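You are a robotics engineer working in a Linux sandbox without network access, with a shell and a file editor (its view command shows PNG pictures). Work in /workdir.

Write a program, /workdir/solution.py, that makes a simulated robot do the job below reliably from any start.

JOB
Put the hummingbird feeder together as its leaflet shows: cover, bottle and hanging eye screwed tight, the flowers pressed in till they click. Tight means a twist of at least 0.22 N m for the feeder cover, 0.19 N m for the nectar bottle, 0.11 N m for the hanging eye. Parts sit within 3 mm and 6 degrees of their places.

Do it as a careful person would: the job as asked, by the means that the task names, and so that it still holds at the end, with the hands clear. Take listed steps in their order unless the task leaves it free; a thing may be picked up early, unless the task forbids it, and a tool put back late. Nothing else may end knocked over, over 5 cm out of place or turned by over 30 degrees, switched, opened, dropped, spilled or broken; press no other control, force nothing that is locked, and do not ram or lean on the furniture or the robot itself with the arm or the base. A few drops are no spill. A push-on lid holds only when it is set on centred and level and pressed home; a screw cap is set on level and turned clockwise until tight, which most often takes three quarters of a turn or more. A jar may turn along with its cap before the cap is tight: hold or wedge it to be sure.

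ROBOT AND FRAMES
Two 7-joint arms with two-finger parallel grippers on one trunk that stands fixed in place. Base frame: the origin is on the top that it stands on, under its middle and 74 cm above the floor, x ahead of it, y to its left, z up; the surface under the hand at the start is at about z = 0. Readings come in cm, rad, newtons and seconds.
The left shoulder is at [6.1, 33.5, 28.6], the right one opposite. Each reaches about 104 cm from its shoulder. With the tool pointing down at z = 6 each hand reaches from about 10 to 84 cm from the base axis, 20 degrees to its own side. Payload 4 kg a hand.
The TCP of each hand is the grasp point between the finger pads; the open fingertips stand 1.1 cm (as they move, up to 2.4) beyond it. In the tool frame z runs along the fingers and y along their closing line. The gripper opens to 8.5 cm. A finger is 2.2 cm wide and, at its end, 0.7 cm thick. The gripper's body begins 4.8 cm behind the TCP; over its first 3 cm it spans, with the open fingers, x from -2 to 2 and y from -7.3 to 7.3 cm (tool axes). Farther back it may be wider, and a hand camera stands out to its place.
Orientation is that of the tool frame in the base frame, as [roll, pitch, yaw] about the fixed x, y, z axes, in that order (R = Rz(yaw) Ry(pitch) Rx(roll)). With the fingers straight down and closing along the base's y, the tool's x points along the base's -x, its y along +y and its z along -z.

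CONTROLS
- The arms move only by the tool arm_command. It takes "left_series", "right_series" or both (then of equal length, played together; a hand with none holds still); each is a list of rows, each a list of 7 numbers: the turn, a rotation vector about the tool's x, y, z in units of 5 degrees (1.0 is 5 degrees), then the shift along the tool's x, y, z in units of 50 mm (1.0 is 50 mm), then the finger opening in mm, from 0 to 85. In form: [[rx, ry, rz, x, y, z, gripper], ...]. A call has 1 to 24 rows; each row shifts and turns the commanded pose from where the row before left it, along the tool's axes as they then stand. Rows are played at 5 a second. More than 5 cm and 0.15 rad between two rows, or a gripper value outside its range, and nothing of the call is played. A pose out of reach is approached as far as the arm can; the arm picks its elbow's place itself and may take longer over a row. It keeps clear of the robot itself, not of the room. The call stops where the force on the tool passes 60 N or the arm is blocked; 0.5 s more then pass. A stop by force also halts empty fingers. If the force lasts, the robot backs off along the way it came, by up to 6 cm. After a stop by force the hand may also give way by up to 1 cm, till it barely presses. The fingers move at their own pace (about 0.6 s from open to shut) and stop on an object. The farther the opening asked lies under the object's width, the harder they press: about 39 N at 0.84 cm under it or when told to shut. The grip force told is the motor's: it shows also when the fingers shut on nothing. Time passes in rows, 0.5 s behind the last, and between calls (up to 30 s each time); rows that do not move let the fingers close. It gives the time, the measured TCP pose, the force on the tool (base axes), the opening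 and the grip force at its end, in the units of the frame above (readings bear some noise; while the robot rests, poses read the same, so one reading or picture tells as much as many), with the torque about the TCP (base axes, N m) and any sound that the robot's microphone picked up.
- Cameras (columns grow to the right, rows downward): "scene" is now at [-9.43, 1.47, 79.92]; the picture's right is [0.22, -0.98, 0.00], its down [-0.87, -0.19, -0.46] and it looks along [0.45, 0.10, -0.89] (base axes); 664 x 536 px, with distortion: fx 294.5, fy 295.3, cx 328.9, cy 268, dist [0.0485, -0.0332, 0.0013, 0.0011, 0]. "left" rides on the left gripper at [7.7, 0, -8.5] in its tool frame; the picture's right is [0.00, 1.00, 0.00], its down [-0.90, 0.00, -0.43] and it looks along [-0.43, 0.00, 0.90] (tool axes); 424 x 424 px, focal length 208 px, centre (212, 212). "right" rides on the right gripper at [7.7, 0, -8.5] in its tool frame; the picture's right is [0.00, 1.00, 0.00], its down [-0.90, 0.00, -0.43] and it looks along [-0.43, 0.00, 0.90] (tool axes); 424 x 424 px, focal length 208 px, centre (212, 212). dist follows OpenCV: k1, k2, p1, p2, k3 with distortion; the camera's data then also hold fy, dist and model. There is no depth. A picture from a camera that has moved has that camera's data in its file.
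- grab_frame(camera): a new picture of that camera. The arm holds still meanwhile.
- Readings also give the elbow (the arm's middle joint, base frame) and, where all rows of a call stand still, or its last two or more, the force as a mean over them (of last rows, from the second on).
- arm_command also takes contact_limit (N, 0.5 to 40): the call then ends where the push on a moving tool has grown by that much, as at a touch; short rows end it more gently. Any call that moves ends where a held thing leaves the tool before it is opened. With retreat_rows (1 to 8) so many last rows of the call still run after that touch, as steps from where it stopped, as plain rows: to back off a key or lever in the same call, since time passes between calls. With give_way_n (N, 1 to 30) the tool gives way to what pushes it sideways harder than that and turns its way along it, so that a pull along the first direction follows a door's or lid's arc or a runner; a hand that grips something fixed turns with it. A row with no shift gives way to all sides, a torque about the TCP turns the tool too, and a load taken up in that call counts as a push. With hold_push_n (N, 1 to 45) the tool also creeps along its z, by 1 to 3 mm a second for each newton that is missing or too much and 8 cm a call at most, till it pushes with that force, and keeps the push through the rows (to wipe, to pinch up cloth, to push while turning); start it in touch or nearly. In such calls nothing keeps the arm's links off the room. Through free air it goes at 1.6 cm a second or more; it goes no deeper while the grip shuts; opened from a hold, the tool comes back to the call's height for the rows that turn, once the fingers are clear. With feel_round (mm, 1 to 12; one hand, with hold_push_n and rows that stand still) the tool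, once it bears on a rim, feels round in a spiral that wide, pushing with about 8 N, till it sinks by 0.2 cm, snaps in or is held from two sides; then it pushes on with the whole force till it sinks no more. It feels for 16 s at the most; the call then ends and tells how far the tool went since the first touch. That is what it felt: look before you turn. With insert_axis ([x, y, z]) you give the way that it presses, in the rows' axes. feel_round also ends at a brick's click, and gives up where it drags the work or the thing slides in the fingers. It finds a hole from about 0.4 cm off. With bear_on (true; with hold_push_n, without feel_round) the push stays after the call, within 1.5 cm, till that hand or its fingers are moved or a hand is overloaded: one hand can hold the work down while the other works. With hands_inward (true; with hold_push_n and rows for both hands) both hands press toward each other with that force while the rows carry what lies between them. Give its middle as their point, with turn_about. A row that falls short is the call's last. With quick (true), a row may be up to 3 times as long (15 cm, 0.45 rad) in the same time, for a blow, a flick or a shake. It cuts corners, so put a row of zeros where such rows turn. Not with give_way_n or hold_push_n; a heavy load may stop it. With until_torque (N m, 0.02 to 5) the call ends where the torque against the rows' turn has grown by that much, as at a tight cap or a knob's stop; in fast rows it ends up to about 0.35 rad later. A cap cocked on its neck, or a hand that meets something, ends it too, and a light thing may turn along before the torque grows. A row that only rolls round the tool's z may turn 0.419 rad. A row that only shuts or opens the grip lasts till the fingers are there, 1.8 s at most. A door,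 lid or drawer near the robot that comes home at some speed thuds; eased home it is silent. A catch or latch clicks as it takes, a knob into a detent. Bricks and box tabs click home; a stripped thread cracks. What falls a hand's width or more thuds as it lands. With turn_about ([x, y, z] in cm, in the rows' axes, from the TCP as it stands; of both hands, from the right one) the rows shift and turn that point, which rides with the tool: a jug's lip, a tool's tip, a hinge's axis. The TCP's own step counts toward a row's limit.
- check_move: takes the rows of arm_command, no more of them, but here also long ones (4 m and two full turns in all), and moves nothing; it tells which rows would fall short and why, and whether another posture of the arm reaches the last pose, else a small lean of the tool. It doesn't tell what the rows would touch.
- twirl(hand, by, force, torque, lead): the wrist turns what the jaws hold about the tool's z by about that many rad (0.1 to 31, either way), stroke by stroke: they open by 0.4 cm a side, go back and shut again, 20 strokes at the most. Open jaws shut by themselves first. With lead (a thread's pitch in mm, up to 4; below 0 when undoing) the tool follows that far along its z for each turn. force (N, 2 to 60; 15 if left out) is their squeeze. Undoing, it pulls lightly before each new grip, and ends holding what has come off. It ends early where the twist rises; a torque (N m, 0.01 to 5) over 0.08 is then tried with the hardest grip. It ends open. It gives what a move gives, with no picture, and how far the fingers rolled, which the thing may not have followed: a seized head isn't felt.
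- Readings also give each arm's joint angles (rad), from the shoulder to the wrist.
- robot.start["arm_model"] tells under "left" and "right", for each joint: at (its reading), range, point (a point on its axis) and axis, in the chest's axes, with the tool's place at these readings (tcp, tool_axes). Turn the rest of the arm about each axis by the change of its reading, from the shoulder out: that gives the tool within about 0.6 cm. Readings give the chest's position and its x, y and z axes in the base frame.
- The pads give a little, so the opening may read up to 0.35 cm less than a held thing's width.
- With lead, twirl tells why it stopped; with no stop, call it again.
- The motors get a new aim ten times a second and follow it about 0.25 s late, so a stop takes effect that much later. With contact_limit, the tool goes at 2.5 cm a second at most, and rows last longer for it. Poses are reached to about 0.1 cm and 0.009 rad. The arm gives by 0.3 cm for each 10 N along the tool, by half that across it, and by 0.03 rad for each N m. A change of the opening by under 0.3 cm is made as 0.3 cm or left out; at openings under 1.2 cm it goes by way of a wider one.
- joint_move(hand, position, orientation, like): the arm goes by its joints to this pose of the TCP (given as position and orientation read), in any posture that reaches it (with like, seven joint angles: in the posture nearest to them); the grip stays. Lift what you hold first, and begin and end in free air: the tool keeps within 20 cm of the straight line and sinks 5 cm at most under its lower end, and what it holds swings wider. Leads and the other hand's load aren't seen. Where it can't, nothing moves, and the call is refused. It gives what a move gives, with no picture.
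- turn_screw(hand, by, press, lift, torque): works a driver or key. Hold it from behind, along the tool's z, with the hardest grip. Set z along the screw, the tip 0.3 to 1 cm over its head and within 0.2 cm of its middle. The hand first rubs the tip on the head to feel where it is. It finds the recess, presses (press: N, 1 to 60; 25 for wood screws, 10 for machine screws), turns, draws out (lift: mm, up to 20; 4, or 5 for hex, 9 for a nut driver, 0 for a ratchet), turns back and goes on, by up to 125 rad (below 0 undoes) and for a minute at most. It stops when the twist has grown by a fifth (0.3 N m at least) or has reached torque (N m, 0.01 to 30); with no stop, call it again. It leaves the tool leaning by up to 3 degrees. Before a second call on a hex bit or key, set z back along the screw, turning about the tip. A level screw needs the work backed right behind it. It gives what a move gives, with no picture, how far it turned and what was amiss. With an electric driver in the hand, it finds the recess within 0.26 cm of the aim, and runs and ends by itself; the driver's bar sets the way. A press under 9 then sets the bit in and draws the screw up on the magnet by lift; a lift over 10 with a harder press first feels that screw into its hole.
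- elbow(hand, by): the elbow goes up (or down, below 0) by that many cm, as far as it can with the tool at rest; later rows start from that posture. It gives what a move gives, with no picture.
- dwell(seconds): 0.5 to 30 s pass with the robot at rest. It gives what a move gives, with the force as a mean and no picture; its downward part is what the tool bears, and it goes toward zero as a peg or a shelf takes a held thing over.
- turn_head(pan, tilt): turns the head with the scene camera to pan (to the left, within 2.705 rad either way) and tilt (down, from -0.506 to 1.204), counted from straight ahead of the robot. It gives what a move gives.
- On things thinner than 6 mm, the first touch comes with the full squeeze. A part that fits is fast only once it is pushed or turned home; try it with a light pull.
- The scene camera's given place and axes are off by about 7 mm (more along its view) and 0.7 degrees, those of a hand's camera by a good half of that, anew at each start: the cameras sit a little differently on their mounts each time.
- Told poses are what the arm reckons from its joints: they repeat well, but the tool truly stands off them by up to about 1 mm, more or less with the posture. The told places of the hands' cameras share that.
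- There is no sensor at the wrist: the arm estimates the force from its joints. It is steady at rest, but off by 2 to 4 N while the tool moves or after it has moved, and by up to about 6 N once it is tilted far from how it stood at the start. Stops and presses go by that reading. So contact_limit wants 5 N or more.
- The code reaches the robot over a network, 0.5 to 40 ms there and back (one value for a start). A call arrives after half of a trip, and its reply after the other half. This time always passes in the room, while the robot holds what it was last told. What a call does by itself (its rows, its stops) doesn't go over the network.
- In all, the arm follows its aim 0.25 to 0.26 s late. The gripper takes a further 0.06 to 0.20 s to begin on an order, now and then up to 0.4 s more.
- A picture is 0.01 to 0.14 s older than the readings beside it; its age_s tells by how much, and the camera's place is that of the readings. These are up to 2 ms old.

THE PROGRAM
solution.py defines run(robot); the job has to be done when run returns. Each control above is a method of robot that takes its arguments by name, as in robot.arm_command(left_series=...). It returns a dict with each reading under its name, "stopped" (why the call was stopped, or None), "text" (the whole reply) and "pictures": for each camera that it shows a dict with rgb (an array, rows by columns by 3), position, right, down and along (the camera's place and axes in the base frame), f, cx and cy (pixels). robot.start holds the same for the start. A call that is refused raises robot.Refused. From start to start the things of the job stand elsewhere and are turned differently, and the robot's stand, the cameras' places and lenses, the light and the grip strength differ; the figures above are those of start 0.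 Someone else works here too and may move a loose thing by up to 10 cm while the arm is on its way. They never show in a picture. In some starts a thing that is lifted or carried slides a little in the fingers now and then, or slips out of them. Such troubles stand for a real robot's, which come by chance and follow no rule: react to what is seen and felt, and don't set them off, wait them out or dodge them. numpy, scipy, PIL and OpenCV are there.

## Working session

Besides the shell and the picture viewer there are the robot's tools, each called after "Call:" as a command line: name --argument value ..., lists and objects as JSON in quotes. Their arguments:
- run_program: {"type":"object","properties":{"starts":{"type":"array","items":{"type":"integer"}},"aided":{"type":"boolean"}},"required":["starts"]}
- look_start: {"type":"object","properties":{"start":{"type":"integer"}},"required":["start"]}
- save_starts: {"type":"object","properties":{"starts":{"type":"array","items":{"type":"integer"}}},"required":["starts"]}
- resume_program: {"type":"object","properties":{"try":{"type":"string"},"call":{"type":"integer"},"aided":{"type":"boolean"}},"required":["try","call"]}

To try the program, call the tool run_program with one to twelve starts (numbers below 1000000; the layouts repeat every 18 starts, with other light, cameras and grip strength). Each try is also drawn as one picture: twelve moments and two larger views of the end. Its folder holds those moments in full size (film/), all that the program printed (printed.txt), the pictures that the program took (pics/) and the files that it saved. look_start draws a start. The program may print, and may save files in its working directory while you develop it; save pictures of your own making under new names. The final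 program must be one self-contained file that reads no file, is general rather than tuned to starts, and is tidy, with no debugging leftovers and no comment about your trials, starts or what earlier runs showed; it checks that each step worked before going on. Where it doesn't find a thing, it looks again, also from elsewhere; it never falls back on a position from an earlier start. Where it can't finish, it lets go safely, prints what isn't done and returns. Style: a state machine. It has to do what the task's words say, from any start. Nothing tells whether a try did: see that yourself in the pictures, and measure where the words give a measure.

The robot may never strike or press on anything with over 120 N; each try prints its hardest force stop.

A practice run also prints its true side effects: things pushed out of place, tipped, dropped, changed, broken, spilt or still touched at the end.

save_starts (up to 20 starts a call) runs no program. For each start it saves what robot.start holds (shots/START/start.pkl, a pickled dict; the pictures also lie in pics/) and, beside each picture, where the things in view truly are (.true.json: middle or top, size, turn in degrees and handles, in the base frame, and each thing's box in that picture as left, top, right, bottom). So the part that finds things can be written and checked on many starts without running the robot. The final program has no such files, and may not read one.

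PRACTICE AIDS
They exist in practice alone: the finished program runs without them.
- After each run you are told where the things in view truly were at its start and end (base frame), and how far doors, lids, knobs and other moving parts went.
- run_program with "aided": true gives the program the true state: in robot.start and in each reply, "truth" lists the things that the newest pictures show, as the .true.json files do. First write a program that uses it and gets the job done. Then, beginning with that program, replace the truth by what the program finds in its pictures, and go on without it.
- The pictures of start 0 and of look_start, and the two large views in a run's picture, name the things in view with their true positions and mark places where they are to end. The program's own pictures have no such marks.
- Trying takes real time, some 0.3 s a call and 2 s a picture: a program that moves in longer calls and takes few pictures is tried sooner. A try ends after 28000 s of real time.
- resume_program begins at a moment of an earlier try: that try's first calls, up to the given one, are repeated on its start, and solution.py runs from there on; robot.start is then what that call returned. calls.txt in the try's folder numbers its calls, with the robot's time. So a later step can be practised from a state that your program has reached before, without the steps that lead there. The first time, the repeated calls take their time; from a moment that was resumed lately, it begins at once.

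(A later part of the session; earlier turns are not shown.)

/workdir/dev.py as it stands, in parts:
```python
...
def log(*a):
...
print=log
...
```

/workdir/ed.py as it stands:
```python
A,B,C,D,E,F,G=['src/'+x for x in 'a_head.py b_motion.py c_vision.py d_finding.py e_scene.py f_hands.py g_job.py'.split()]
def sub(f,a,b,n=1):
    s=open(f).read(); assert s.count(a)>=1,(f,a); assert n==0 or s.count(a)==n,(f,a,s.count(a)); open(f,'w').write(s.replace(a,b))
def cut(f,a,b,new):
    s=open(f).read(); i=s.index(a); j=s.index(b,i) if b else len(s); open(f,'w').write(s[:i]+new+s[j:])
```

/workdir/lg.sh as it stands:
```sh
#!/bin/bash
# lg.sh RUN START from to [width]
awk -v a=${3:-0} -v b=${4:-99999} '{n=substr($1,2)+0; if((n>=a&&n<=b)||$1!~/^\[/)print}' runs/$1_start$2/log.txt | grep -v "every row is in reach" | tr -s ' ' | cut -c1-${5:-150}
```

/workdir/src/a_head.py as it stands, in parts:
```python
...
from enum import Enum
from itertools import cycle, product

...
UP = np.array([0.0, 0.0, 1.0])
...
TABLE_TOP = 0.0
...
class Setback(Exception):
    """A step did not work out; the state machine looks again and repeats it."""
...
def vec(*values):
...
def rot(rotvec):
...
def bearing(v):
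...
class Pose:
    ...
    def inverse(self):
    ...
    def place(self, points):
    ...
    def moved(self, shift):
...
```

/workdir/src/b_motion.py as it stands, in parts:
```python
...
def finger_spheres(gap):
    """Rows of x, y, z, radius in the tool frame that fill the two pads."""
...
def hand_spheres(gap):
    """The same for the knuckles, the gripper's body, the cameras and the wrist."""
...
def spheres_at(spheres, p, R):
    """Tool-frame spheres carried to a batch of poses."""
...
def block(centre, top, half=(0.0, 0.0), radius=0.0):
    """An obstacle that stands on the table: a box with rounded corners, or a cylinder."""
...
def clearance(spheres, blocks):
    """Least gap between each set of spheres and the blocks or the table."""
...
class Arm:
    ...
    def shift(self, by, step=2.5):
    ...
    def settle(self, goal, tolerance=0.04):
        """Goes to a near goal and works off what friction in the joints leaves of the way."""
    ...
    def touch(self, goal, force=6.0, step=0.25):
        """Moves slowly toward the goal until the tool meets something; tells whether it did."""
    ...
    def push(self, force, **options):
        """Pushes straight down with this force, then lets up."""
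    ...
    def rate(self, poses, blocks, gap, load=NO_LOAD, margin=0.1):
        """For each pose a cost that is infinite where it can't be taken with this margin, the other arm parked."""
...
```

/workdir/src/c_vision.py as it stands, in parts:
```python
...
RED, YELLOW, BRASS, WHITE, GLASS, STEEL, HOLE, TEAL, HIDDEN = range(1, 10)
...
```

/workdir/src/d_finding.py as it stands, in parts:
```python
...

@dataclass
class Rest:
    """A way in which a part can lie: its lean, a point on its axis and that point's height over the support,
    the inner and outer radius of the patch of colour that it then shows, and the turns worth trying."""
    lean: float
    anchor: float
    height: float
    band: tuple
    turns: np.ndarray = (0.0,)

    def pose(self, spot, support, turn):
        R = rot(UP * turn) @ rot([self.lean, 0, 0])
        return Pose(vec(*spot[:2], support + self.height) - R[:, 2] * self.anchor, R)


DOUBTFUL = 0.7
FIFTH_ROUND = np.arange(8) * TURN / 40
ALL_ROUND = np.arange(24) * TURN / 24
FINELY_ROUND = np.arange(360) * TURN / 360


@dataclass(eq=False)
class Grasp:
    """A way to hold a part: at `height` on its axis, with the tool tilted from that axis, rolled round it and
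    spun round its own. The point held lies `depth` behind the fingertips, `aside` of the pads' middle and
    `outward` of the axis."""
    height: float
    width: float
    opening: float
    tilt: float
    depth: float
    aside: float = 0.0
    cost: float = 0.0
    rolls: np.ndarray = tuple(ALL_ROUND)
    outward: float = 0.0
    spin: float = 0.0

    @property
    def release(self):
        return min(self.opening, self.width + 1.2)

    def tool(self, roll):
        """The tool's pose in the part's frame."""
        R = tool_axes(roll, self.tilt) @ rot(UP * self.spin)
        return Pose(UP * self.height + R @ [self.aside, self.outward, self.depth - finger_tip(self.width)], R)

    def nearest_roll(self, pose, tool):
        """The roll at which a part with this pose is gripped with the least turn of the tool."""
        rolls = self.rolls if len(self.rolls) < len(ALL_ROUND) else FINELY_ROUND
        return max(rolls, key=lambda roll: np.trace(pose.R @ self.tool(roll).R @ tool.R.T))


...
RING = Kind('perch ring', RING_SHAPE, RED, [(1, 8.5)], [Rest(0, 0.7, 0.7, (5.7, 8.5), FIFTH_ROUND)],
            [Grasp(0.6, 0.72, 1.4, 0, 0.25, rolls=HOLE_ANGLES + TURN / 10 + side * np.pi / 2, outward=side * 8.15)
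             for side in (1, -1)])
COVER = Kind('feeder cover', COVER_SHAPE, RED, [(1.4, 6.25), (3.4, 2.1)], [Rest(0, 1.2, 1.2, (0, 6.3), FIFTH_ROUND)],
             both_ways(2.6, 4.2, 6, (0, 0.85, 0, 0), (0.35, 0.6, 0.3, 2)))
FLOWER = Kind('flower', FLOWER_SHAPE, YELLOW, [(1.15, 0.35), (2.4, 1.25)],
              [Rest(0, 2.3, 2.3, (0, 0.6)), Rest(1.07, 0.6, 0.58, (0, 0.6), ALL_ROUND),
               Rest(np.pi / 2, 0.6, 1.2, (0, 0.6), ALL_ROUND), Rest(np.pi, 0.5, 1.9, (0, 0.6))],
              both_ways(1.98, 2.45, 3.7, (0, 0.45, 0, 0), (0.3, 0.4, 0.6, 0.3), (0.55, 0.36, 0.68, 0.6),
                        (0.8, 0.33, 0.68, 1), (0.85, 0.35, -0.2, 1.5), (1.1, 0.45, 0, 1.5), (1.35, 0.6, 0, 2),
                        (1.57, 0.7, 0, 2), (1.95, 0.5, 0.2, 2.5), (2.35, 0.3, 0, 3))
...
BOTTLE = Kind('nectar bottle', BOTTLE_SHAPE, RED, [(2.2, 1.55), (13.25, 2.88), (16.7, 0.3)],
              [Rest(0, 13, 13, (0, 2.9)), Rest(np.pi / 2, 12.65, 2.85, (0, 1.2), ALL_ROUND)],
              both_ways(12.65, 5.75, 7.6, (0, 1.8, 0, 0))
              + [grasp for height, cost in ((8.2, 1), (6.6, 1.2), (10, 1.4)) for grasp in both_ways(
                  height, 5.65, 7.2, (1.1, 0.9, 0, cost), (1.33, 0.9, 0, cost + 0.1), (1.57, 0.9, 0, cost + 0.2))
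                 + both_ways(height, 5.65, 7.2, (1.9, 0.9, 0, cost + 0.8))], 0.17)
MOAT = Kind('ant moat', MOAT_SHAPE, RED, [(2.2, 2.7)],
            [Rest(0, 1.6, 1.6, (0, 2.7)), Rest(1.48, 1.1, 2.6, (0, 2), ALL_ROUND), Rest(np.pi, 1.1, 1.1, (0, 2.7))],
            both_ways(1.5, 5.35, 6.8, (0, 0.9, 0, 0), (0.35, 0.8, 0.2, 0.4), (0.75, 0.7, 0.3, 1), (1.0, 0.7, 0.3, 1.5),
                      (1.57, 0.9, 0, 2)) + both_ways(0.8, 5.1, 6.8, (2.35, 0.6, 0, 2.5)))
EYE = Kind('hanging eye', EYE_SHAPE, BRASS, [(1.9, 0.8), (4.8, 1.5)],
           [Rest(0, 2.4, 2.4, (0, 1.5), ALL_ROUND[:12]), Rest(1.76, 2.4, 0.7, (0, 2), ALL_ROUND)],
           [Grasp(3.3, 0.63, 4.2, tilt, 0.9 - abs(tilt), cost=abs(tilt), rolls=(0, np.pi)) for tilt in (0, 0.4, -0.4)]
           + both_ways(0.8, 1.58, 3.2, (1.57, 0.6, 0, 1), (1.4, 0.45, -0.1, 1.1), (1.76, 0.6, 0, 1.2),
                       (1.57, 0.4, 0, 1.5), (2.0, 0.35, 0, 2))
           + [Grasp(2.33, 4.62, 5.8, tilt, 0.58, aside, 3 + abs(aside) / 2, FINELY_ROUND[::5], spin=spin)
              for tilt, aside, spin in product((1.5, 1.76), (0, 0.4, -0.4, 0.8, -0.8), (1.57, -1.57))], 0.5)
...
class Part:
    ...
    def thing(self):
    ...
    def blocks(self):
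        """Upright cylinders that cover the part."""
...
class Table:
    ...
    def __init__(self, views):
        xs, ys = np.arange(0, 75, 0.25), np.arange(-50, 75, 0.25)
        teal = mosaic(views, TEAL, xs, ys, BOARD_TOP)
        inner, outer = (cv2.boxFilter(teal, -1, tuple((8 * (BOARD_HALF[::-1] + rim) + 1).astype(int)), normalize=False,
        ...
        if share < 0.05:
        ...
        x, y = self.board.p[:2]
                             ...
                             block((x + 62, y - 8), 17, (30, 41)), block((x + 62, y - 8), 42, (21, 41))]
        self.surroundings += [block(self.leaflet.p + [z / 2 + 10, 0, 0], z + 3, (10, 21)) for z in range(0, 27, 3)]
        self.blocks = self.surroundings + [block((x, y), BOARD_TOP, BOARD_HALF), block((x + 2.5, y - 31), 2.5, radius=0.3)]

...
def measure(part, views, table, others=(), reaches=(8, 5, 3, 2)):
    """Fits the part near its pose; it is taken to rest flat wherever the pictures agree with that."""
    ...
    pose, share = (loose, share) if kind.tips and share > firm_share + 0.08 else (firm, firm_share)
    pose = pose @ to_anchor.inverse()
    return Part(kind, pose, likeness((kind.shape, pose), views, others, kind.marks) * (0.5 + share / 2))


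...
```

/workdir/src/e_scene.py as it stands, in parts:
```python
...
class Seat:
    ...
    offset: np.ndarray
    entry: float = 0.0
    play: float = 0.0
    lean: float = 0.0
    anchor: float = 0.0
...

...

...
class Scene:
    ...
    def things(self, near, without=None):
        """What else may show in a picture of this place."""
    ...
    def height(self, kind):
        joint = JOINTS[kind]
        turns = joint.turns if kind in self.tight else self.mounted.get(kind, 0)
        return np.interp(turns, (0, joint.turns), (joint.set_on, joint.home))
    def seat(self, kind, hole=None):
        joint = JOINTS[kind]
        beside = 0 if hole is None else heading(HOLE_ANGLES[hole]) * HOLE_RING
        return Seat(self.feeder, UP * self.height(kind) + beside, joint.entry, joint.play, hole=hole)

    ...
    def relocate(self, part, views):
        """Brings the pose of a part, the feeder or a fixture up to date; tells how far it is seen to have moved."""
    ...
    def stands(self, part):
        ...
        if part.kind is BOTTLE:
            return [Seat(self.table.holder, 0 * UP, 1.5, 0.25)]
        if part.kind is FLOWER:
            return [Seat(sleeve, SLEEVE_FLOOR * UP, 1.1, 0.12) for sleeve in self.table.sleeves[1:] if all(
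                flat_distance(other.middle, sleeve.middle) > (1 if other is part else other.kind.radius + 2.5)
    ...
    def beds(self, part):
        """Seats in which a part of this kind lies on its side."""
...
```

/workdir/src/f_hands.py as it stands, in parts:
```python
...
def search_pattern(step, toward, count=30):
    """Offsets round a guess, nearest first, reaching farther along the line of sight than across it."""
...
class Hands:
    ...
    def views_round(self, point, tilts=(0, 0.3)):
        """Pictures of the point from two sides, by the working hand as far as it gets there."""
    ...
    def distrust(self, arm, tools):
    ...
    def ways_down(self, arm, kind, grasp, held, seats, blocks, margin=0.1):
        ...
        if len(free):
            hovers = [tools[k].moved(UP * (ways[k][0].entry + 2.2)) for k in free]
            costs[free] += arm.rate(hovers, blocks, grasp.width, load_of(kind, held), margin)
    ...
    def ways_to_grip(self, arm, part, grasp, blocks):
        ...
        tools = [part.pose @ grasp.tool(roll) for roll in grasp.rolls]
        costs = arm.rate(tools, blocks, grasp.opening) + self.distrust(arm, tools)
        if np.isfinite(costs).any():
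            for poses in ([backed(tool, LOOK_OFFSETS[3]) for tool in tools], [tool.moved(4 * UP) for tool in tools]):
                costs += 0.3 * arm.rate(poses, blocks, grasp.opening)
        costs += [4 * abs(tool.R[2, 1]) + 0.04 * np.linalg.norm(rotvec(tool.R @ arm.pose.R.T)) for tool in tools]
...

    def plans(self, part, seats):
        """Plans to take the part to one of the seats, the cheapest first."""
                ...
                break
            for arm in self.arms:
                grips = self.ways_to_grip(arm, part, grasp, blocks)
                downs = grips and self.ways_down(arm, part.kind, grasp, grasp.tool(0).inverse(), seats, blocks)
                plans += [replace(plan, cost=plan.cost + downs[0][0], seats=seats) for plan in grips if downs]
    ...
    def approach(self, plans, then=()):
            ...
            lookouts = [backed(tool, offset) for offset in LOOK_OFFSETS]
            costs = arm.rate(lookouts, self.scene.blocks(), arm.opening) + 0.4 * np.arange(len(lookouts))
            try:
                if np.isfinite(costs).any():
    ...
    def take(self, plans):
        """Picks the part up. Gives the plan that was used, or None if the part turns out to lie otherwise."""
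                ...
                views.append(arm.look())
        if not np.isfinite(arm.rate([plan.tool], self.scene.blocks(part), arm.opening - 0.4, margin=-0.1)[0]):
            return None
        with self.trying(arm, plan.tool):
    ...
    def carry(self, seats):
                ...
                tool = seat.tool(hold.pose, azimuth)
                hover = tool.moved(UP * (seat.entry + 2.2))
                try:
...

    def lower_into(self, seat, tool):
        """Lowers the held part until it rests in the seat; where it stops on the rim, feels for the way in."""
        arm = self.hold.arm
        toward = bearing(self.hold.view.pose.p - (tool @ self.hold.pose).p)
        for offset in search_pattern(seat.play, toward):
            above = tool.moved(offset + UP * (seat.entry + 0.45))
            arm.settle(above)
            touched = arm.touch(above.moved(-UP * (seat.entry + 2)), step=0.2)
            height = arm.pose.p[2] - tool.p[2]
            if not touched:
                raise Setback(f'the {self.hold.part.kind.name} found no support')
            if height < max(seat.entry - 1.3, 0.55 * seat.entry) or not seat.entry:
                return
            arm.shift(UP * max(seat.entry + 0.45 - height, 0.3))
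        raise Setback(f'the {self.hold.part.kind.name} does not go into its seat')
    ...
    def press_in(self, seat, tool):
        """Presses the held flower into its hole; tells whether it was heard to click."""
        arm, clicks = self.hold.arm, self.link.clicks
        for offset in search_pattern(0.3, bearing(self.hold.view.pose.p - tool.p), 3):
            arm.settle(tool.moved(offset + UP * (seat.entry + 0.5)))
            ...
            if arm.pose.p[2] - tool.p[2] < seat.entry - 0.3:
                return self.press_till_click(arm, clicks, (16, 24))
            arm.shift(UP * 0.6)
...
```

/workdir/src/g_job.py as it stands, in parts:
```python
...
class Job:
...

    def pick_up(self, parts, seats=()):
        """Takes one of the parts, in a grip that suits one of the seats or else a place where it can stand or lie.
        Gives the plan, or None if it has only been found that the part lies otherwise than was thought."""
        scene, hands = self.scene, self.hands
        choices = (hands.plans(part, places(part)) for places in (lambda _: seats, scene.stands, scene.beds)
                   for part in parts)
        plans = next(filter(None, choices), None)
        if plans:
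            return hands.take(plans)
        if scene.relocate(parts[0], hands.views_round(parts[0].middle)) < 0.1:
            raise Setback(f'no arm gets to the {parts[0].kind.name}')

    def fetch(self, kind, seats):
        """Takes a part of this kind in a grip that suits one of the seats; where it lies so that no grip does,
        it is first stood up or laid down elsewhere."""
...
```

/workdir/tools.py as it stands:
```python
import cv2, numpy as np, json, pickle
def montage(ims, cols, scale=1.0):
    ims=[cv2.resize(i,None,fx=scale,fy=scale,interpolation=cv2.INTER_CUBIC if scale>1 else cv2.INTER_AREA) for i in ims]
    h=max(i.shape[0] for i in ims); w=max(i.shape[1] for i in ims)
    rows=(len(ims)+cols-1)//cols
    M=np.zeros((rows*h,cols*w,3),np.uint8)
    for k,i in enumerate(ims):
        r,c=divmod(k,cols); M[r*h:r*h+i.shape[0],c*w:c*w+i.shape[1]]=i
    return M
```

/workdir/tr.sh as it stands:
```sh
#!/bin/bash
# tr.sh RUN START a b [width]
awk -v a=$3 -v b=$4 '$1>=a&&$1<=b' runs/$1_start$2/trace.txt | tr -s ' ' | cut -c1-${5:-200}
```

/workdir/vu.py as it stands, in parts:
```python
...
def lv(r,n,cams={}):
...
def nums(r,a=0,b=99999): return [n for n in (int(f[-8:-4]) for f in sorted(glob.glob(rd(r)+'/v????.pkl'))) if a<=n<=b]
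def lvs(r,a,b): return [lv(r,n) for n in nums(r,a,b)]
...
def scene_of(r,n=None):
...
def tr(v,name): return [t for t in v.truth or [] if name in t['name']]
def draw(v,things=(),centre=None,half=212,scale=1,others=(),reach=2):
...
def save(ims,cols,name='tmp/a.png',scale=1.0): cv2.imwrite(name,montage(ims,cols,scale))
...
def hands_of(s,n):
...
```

```bash
cd /workdir; ./lg.sh 029 29 510 560 | grep -v "noway\|step:" | cut -c1-130; ./tr.sh 029 29 545 551 200; cat > e.py <<'E'
from ed import *
sub(D,"(1.57, 0.4, 0, 1.5), (2.0, 0.35, 0, 2))","(1.57, 0.4, 0, 1.5), (2.0, 0.35, 0, 2), (1.1, 0.27, -0.35, 2.2), (0.9, 0.22, -0.5, 2.6))")
E
python3 e.py; cat > u26.py <<'E'
from vu import *
import re
for r,st in (('029_start23',5),('029_start29',11),('028_start11',11)):
    ns=[int(l[1:].split()[0]) for l in open('runs/'+r+'/log.txt') if 'seen eye' in l][:6]
    for n in ns:
        s=scene_of(r,n); h=hands_of(s,st); e=[p for p in s.loose if p.kind is EYE][0]; vs=[lv(r,k) for k in nums(r,0,n)[-2:]]
        s.relocate(e,vs[-1:]); s.relocate(e,vs[-1:] if n==ns[0] else vs)
        pl=h.plans(e,[s.seat(EYE)]) or h.plans(e,s.beds(e))
        print(r,n,e.middle,'%.0f'%np.degrees(e.pose.lean),[(p.arm.side,p.grasp.tilt,p.grasp.aside,round(p.grasp.spin,1),round(float(p.cost),2),p.tool.axis,bool(p.seats[0].lean)) for p in pl[:1]])
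E
python3 u26.py
```

```text
[513 820s] seen eye [ 48.46 -26.37 1.35] lean 96 ERR [-0.34 -0.07 0.45] t88 moved 5.39 score 0.66
[521 843s] plan right hanging eye tilt -1.57 h 0.80 cost 3.07 tool z [-0.07 0.12 -0.99] to feeder
[521 843s] seen eye [ 48.53 -26.26 0.7 ] lean 101 ERR [-0.27 0.04 -0.2 ] t88 moved 0.87 score 0.67
[523 844s] seen eye [ 48.65 -26.26 0.67] lean 87 ERR [-0.15 0.04 -0.23] t88 moved 0.61 score 0.58
[528 858s] seen eye [ 48.6 -26.23 0.97] lean 97 ERR [-0.2 0.07 0.07] t88 moved 0.65 score 0.62
[536 883s] plan left hanging eye tilt 1.76 h 2.33 cost 2.87 tool z [ 0.73 -0.15 -0.66] to spot
[536 883s] seen eye [ 48.58 -26.3 0.8 ] lean 96 ERR [-0.22 0. -0.1 ] t88 moved 0.30 score 0.46
[538 884s] seen eye [ 48.48 -26.37 0.91] lean 102 ERR [-0.32 -0.07 0.01] t88 moved 0.37 score 0.51
[545 908s] plan right hanging eye tilt -1.57 h 0.80 cost 3.95 tool z [-0.23 0.2 -0.95] to feeder
[545 908s] seen eye [ 48.48 -26.28 0.7 ] lean 101 ERR [-0.32 0.02 -0.2 ] t88 moved 0.33 score 0.56
[547 909s] seen eye [ 48.53 -26.3 0.7 ] lean 101 ERR [-0.27 -0. -0.2 ] t88 moved 0.16 score 0.44
[550 913s] gap 1.55
[552 915s] held eye [ 48.54 -26.25 6.86] lean 102 ERR [ 0.04 0.15 -0.04] t88 ch [ 0.02 0. -0.01] 1.0d TRUE [-1.72 -0.04 2.03]
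[557 926s] held eye [25.98 12.75 28.24] lean 12 ERR [ 0.08 -0.15 -0.16] t14 ch [ 0.08 -0.01 0.21] 11.9d TRUE [-1.61 0.02 1.98]
[557 926s] seen feeder [25.95 9.04 2.71] lean 0 ERR [-0.05 0.04 0.11] t0 moved 0.16 score 0.62
[559 927s] held eye [25.93 9.13 25.63] lean 0 ERR [ 0.03 -0.17 -0.07] t2 ch [-0.01 0.01 0.01] 0.4d TRUE [-1.57 -0.02 1.98]
[559 927s] seen feeder [26.12 8.99 2.68] lean 0 ERR [ 0.12 -0.01 0.08] t0 moved 0.16 score 0.77
546 909.0 arm_c r n3 sum [-0.42 -0.06 2.69 3.65 0.02 4.22] g32 {} p[ 49.66 -25.67 5.63] o[-2.9 -0.19 1.5 ] F[-1.1 0.1 0. ] T[ 0.06 -0.19 -0.02] gap 3.23 
548 910.1 arm_c r n1 sum [ 0.3 0.57 3.16 -0.1 0.2 -0.05] g32 {} p[ 49.84 -25.81 5.67] o[-2.88 -0.19 1.44] F[-0.6 -0.1 0.2] T[ 0.04 -0.23 -0.23] gap 3.23 
549 912.3 arm_c r n8 sum [ 0.07 -0.08 -0.04 0.01 0.03 2.86] g32 {'contact_limit': 8} p[ 49.24 -25.17 2.96] o[-2.88 -0.19 1.44] F[-1.2 0.7 2.6] T[-0.02 -0.09 -0.08] gap 3.23 
550 913.4 arm_c r n1 sum [0. 0. 0. 0. 0. 0.] g0 {} p[ 49.4 -25.15 3.21] o[-2.88 -0.19 1.44] F[0.6 0.6 6.4] T[ 0.09 -0.08 -0.07] gap 1.55 
551 915.1 arm_c r n5 sum [ 0. 0. 0. 1.17 -1.55 -5.91] g0 {} p[ 49.22 -25.16 9.14] o[-2.88 -0.19 1.44] F[-0.7 0.6 -0.2] T[ 0.11 -0.24 -0.12] gap 1.55 
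029_start23 473 [ 48.54 -18.8    0.7 ] 101 []
029_start23 478 [ 48.72 -18.69   1.06] 82 []
029_start23 515 [ 48.69 -18.7    1.06] 82 []
029_start23 519 [ 48.69 -18.73   1.  ] 81 []
029_start23 524 [ 48.65 -18.8    1.31] 88 [('right', 1.76, 0.8, 1.6, 3.41, array([ 0.07,  0.75, -0.66]), True)]
029_start23 528 [ 48.65 -18.69   0.99] 80 []
029_start29 513 [ 48.44 -26.37   0.97] 87 []
029_start29 521 [ 48.44 -26.34   0.36] 89 []Traceback (most recent call last):
  File "/workdir/u26.py", line 7, in <module>
    s.relocate(e,vs[-1:]); s.relocate(e,vs[-1:] if n==ns[0] else vs)
    ~~~~~~~~~~^^^^^^^^^^^
  File "<string>", line 1171, in relocate
vu.Setback: the hanging eye is not where it was
```

```bash
cd /workdir; cat > u26.py <<'E'
from vu import *
r='029_start23'; s=scene_of(r,604); h=hands_of(s,5); e=[p for p in s.loose if p.kind is EYE][0]; s.relocate(e,lvs(r,604,604)); s.relocate(e,lvs(r,604,610))
print(e.middle,e.pose.R,s.table.leaflet.p,s.table.board.p)
B=s.blocks(e); L=s.table.leaflet.p
fine=[b for b in B if not (b[2]==10 and b[3]==21)]+[block(L+[z/2+10,0,0],z+1,(10,21)) for z in range(0,27)]
def test(g,B):
    Ts=[e.pose@g.tool(x) for x in g.rolls]; p=np.array([T.p for T in Ts]); R=np.array([T.R for T in Ts])
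    f=clearance(spheres_at(finger_spheres(g.opening),p,R),B); hd=clearance(spheres_at(hand_spheres(g.opening),p,R),B)-.4
    k=np.minimum(f,hd).argmax(); return '%.2f/%.2f'%(f[k],hd[k]),Ts[k].axis,np.array([a.rate([Ts[k]],B,g.opening,margin=-.5)[0] for a in h.arms])
for tilt,depth,aside in ((1.4,.45,-.1),(1.25,.35,-.25),(1.1,.27,-.35),(.9,.22,-.5),(.75,.2,-.6)):
  for op in (3.2,2.3):
    for sg in (1,):
        g=Grasp(.8,1.58,op,sg*tilt,depth,sg*aside,rolls=FINELY_ROUND[::5]); print(tilt*sg,op,*test(g,B),'| fine',*test(g,fine))
E
python3 u26.py
```

```text
[ 48.65 -18.65   1.08] [[-0.31  0.15 -0.94]
 [-0.95 -0.01  0.32]
 [ 0.04  0.99  0.15]] [48.36  5.68 -0.  ] [30.88  5.92  0.9 ]
1.4 3.2 -0.02/-0.16 [ 0.09  0.2  -0.98] [1.84 2.07] | fine -0.02/-0.16 [ 0.09  0.2  -0.98] [1.84 2.07]
1.4 2.3 0.02/0.24 [ 0.09  0.2  -0.98] [1.49 1.72] | fine 0.02/0.24 [ 0.09  0.2  -0.98] [1.49 1.72]
1.25 3.2 -0.22/0.12 [ 0.26  0.21 -0.94] [1.47  inf] | fine -0.22/0.17 [ 0.26  0.21 -0.94] [1.47  inf]
1.25 2.3 -0.00/0.07 [ 0.23  0.14 -0.96] [1.01  inf] | fine -0.00/0.13 [ 0.23  0.14 -0.96] [1.01  inf]
1.1 3.2 -0.22/-0.11 [ 0.39  0.15 -0.91] [1.45 2.4 ] | fine -0.22/0.18 [ 0.39  0.15 -0.91] [1.45 2.4 ]
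1.1 2.3 -0.01/-0.14 [ 0.36  0.08 -0.93] [1.28  inf] | fine -0.01/0.14 [ 0.36  0.08 -0.93] [1.02  inf]
0.9 3.2 -0.23/-0.27 [ 0.55  0.06 -0.83] [1.55 2.19] | fine -0.05/-0.11 [ 0.53  0.   -0.85] [1.21 1.81]
0.9 2.3 -0.15/0.13 [ 0.55  0.06 -0.83] [1.3  1.94] | fine -0.01/0.16 [ 0.53  0.   -0.85] [1.01 1.61]
0.75 3.2 -0.22/-0.17 [ 0.66 -0.01 -0.75] [1.43 2.21] | fine -0.03/0.09 [ 0.64 -0.06 -0.77] [1.18 1.73]
0.75 2.3 0.01/-0.13 [ 0.64 -0.06 -0.77] [1.36 1.92] | fine 0.16/0.06 [ 0.62 -0.11 -0.78] [1.16 1.44]
```

```bash
cd /workdir; cat > e.py <<'E'
from ed import *
sub(D,"(2.0, 0.35, 0, 2), (1.1, 0.27, -0.35, 2.2), (0.9, 0.22, -0.5, 2.6))","(2.0, 0.35, 0, 2), (1.15, 0.3, -0.33, 2.2))")
sub(D,"4.62, 5.8, tilt, 0.58, aside","4.62, 5.8, tilt, 0.68, aside")
sub(D,"""    spin: float = 0.0

""","""    spin: float = 0.0
    margin: float = 0.1

""")
sub(D,"""    def tool(self, roll):
        \"\"\"The tool's pose in""","""    @property
    def cramped(self):
        \"\"\"The same grasp for a narrow place: the fingers open less, and their tips may graze.\"\"\"
        rolls = self.rolls if len(self.rolls) < len(ALL_ROUND) else FINELY_ROUND[::5]
        return replace(self, opening=min(self.opening, self.width + 0.8), rolls=rolls, margin=-0.2)

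    def tool(self, roll):
        \"\"\"The tool's pose in""")
sub(D,"""        self.surroundings += [block(self.leaflet.p + [z / 2 + 10, 0, 0], z + 3, (10, 21)) for z in range(0, 27, 3)]
""","""        self.surroundings += [block(self.leaflet.p + [low / 2 + 10, 0, 0], top, (10, 21))
                              for low, top in pairwise((0, 1.5, 3, 4.5, 6, 8, 10, 12, 15, 18, 21, 24, 27))]
""")
sub(A,"from itertools import cycle, product","from itertools import cycle, pairwise, product")
sub(F,"""        costs = arm.rate(tools, blocks, grasp.opening) + self.distrust(arm, tools)""","""        costs = arm.rate(tools, blocks, grasp.opening, margin=grasp.margin) + self.distrust(arm, tools)""")
sub(F,"""costs += 0.3 * arm.rate(poses, blocks, grasp.opening)""","""costs += 0.3 * arm.rate(poses, blocks, grasp.opening, margin=grasp.margin)""")
sub(F,"""    def plans(self, part, seats):""","""    def plans(self, part, seats, cramped=False):""")
sub(F,"""                break
            for arm in self.arms:
                grips""","""                break
            grasp = grasp.cramped if cramped else grasp
            for arm in self.arms:
                grips""")
sub(F,"""        if not np.isfinite(arm.rate([plan.tool], self.scene.blocks(part), arm.opening - 0.4, margin=-0.1)[0]):
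""","""        if np.isinf(arm.rate([plan.tool], self.scene.blocks(part), arm.opening - 0.4, margin=plan.grasp.margin - 0.2)):
""")
sub(F,"""            costs = arm.rate(lookouts, self.scene.blocks(), arm.opening) + 0.4 * np.arange(len(lookouts))
""","""            costs = arm.rate(lookouts, self.scene.blocks(), arm.opening, margin=plan.grasp.margin)
            costs += 0.4 * np.arange(len(lookouts))
""")
cut(G,"    def pick_up(self","    def fetch(",'''    def pick_up(self, parts, seats=()):
        """Takes one of the parts, in a grip that suits one of the seats or else a place where it can stand or lie.
        Gives the plan, or None if it has only been found that the part lies otherwise than was thought."""
        scene, hands = self.scene, self.hands
        for cramped in (False, True):
            if cramped:
                scene.relocate(parts[0], hands.views_round(parts[0].middle))
            for places, part in product((lambda _: seats, scene.stands, scene.beds), parts):
                plans = hands.plans(part, places(part), cramped)
                if plans:
                    return hands.take(plans)
        raise Setback(f'no arm gets to the {parts[0].kind.name}')

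''')
cut(E,"@dataclass\nclass Joint","STACK = ",'''@dataclass
class Fit:
    """How a part goes into its place: how much higher it stops if it misses, how much higher it may stop and
    still be in, and how far off to the side it may be."""
    entry: float = 0.0
    proud: float = np.inf
    play: float = 0.0


@dataclass
class Joint:
    """Where a part sits on the feeder: the height of its foot over the basin's when it is set on and when it is
    home, the turns that take it home, and the share of its contour that pictures have to confirm there."""
    set_on: float
    home: float
    fit: Fit
    turns: float = 0.0
    least_share: float = 0.42


JOINTS = {RING: Joint(0.6, 0.6, Fit(2.8, 0.2, 0.1)),
          COVER: Joint(2.9, 2.4, Fit(0.5, 0.28, 0.14), 1.0, 0.62),
          FLOWER: Joint(2.6, 2.6, Fit(1.2, 0.9, 0.3)),
          BOTTLE: Joint(4.55, 3.85, Fit(1.25, 0.7, 0.14), 2.3),
          MOAT: Joint(17.1, 17.1, Fit(3.45, 1.0, 0.13)),
          EYE: Joint(19.9, 19.3, Fit(0.65, 0.36, 0.12), 6.0, 0.3)}
''')
sub(E,"class Fit:","class Mouth:"); sub(E,"    fit: Fit\n","    mouth: Mouth\n"); sub(E," Fit("," Mouth(",0)
sub(E,"@dataclass\nclass Mouth","@dataclass(frozen=True)\nclass Mouth")
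sub(E,"""    entry: float = 0.0
    play: float = 0.0
    lean: float = 0.0""","""    mouth: Mouth = Mouth()
    lean: float = 0.0""")
sub(E,"""        joint = JOINTS[kind]
        beside =""","""        beside =""")
sub(E,"joint.entry, joint.play, hole=hole","JOINTS[kind].mouth, hole=hole")
sub(E,"0 * UP, 1.5, 0.25)","0 * UP, Mouth(1.5, 0.8, 0.25))")
sub(E,"SLEEVE_FLOOR * UP, 1.1, 0.12)","SLEEVE_FLOOR * UP, Mouth(1.1, 0.6, 0.12))")
sub(F,"ways[k][0].entry","ways[k][0].mouth.entry")
cut(F,"    def lower_into(","    def release(",'''    def lower_into(self, seat, tool):
        """Lowers the held part until it rests in the seat; where it stops on the rim, feels for the way in."""
        arm, mouth, name = self.hold.arm, seat.mouth, self.hold.part.kind.name
        for offset in search_pattern(mouth.play, bearing(self.hold.view.pose.p - self.hold.thing[1].p)):
            arm.settle(tool.moved(offset + UP * (mouth.entry + 0.45)))
            if not arm.touch(tool.moved(offset - 1.55 * UP), step=0.2):
                raise Setback(f'the {name} found no support')
            height = arm.pose.p[2] - tool.p[2]
            if height < mouth.proud:
                return
            arm.shift(UP * max(mouth.entry + 0.45 - height, 0.3), 0.8)
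        raise Setback(f'the {name} does not go into its seat')

''')
cut(F,"        arm, clicks = self.hold.arm, self.link.clicks\n        for offset","                return self.press_till_click",'''        arm, mouth, clicks = self.hold.arm, seat.mouth, self.link.clicks
        for offset in search_pattern(mouth.play, bearing(self.hold.view.pose.p - tool.p), 3):
            arm.settle(tool.moved(offset + UP * (mouth.entry + 0.5)))
            if not arm.touch(tool.moved(offset - 0.5 * UP), step=0.2):
                raise Setback('the flower did not meet the cover')
            if arm.pose.p[2] - tool.p[2] > mouth.proud:
                arm.push(15, feel_round=4)
            if arm.pose.p[2] - tool.p[2] < mouth.proud:
''')
sub(F,"seat.entry","seat.mouth.entry",0)
E
python3 e.py; python3 --version; cat > u26.py <<'E'
from vu import *
import re
for r,st in (('029_start23',5),('029_start29',11),('028_start11',11),('029_start28',10)):
    ns=[int(l[1:].split()[0]) for l in open('runs/'+r+'/log.txt') if 'seen eye' in l][:5]
    for n in ns:
        s=scene_of(r,n); h=hands_of(s,st); e=[p for p in s.loose if p.kind is EYE][0]; vs=[lv(r,k) for k in nums(r,0,n)[-2:]]
        e.pose=e.pose.moved((tr(vs[-1],'eye')[0]['centre']-e.middle)*[1,1,0])
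        s.relocate(e,vs[-1:] if n==ns[0] else vs); t=time.time()
        pl=h.plans(e,[s.seat(EYE)]) or h.plans(e,s.beds(e)) or h.plans(e,[s.seat(EYE)],True) or h.plans(e,s.beds(e),True)
        print(r,n,e.middle,'%.0f'%np.degrees(e.pose.lean),[(p.arm.side,p.grasp.tilt,p.grasp.aside,round(p.grasp.spin,1),p.grasp.margin,round(float(p.cost),2),p.tool.axis,bool(p.seats[0].lean)) for p in pl[:1]],round(time.time()-t))
E
python3 u26.py
```

```text
Python 3.13.15
029_start23 473 [ 48.67 -18.71   1.  ] 86 [('right', -1.57, 0, 0.0, -0.2, 4.41, array([-0.  ,  0.22, -0.98]), False)] 6
029_start23 478 [ 48.71 -18.69   1.07] 82 [('right', -1.57, 0, 0.0, -0.2, 4.49, array([-0.06,  0.24, -0.97]), False)] 5
029_start23 515 [ 48.69 -18.7    1.07] 81 [('right', -1.57, 0, 0.0, -0.2, 4.32, array([-0.09,  0.21, -0.97]), False)] 6
029_start23 519 [ 48.7  -18.72   0.96] 82 [('right', -1.57, 0, 0.0, -0.2, 4.77, array([-0.06,  0.25, -0.97]), False)] 5
029_start23 524 [ 48.66 -18.76   1.23] 82 [('right', -1.57, 0, 0.0, -0.2, 3.91, array([-0.06,  0.22, -0.97]), False)] 8
029_start29 513 [ 48.45 -26.39   1.32] 97 [('right', -1.57, 0, 0.0, 0.1, 3.24, array([-0.05,  0.13, -0.99]), False)] 3
029_start29 521 [ 48.5  -26.29   0.51] 89 [] 5Traceback (most recent call last):
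  File "/workdir/u26.py", line 8, in <module>
    s.relocate(e,vs[-1:] if n==ns[0] else vs); t=time.time()
    ~~~~~~~~~~^^^^^^^^^^^^^^^^^^^^^^^^^^^^^^^
  File "<string>", line 1184, in relocate
vu.Setback: the hanging eye is not where it was
```

```bash
cd /workdir; cat > u21.py <<'E'
from vu import *
ims=[];m=[]
for r,ns in (('029_start29',(513,521,523,528,538,547)),):
    for n in ns:
        v=lv(r,n); s=scene_of(r,n); e=[p for p in s.loose if p.kind is EYE][0]; c=vec(*tr(v,'eye')[0]['centre']); print(e.middle,e.score)
        R=rot([0,0,0])@np.array([[0.82,0.57,-0.08],[-0.08,-0.03,-1.],[-0.57,0.82,0.02]]); R=Rotation.from_matrix(R).as_matrix()
        p=measure(Part(EYE,Pose(c-R[:,2]*2.4,R)),[v],s.table,s.things(c,e)); print(n,p.middle,np.degrees(p.pose.lean),p.pose.R[2],p.score)
        half=4.5*208/np.linalg.norm(v.pose.p-c)
        ims.append(draw(v,[p.thing],c,half,150/half)[:300,:300]); v.raw=np.uint8(np.dstack([v.colours[BRASS]]*3)*255); m.append(draw(v,[],c,half,150/half)[:300,:300])
save(ims+m,6)
E
python3 u21.py
```

```text
[ 48.84 -25.88   0.06] 0.5292748091245831
513 [ 48.47 -26.37   1.16] 93.4187565001957 [-0.47  0.88 -0.06] 0.6505366785288689
[ 48.84 -25.88   0.06] 0.5292748091245831
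521 [ 48.57 -26.31   0.72] 96.87482857875985 [-0.45  0.89 -0.12] 0.7725026758719062
[ 48.84 -25.88   0.06] 0.5292748091245831
523 [ 48.74 -26.29   0.79] 90.973147525683 [-0.49  0.87 -0.02] 0.6039825432895077
[ 48.84 -25.88   0.06] 0.5292748091245831
528 [ 48.64 -26.22   0.88] 100.85590730906473 [-0.57  0.8  -0.19] 0.5919469158988727
[ 48.84 -25.88   0.06] 0.5292748091245831
538 [ 48.49 -26.4    0.84] 101.04806473774075 [-0.45  0.87 -0.19] 0.5446807826774129
[ 48.84 -25.88   0.06] 0.5292748091245831
547 [ 48.77 -26.08   1.25] 103.80902827346883 [-0.39  0.89 -0.24] 0.3850013860760147
```

View /workdir/tmp/a.png

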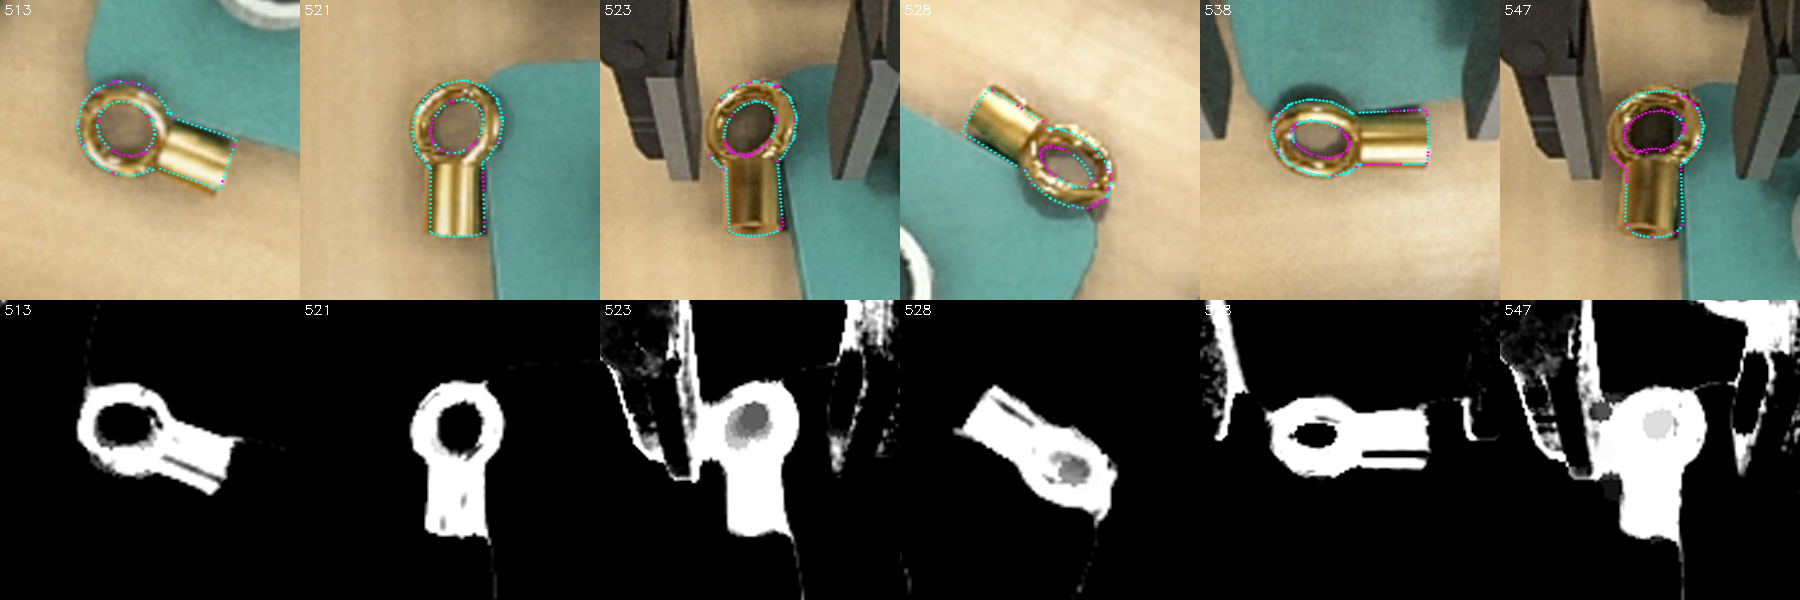

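```bash
cd /workdir; cat > e.py <<'E'
from ed import *
sub(D,"""    pose = pose @ to_anchor.inverse()
""","""    sunk = TABLE_TOP - min(pose.place(points)[:, 2].min() for _, points in shape)
    sight = views[-1].pose.p - pose.p
    pose = pose.moved(sight * max(sunk, 0) / max(sight[2], 5)) @ to_anchor.inverse()
""")
E
python3 e.py; python3 u26.py | tail -n +6; python3 build.py dev 4
```

```text
029_start29 513 [ 48.45 -26.39   1.32] 97 [('right', -1.57, 0, 0.0, 0.1, 3.24, array([-0.05,  0.13, -0.99]), False)] 3
029_start29 521 [ 48.53 -26.23   0.79] 89 [('right', 1.57, 0, 0.0, -0.2, 2.95, array([-0.31,  0.03, -0.95]), True)] 5Traceback (most recent call last):
  File "/workdir/u26.py", line 8, in <module>
    s.relocate(e,vs[-1:] if n==ns[0] else vs); t=time.time()
    ~~~~~~~~~~^^^^^^^^^^^^^^^^^^^^^^^^^^^^^^^
  File "<string>", line 1186, in relocate
vu.Setback: the hanging eye is not where it was
```

```bash
cd /workdir && ls && wc -l src/*.py solution.py && cat build.py
```

```text
bm.py
bmf.sh
build.py
dbg.py
dev.py
e.py
ed.py
kin0.py
last.sh
lg.sh
lib0.py
lib1.py
m2.py
mk.sh
mont.py
nw.py
pics
runs
shots
solution.py
src
start0
t1.py
t10.py
t11.py
t12.py
t13.py
t14.py
t2.py
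t3.py
t4.py
t5.py
t6.py
t7.py
t8.py
t9.py
tmp
tools.py
tr.sh
u1.py
u10.py
u11.py
u12.py
u13.py
u14.py
u15.py
u16.py
u2.py
u20.py
u21.py
u22.py
u23.py
u24.py
u25.py
u26.py
u3.py
u4.py
u5.py
u6.py
u7.py
u8.py
u9.py
vis0.py
vt.py
vu.py
   112 src/a_head.py
   384 src/b_motion.py
   272 src/c_vision.py
   283 src/d_finding.py
   219 src/e_scene.py
   423 src/f_hands.py
   243 src/g_job.py
  2069 solution.py
  4005 total
import sys,glob,pickle,base64
# build.py final | dev [most] [run/stateNNNN]
src=''.join(open(f).read() for f in sorted(glob.glob('src/?_*.py')))
if sys.argv[1]=='dev':
    src+=open('dev.py').read()+'MOST=%s\n'%(sys.argv[2] if len(sys.argv)>2 else 7)
    if len(sys.argv)>3:
        d=pickle.load(open(f'runs/{sys.argv[3]}.pkl','rb')); st=pickle.load(open('shots/%d/start.pkl'%(int(sys.argv[3].split('/')[0].split('start')[1])%18),'rb'))
        d['start']={k:st[k] for k in ('arm_model','chest position','chest axes')}
        src+='import base64\nRESUME=pickle.loads(base64.b64decode(%r))\n'%base64.b64encode(pickle.dumps(d))
    else: src+='RESUME=None\n'
open('solution.py','w').write(src)
```

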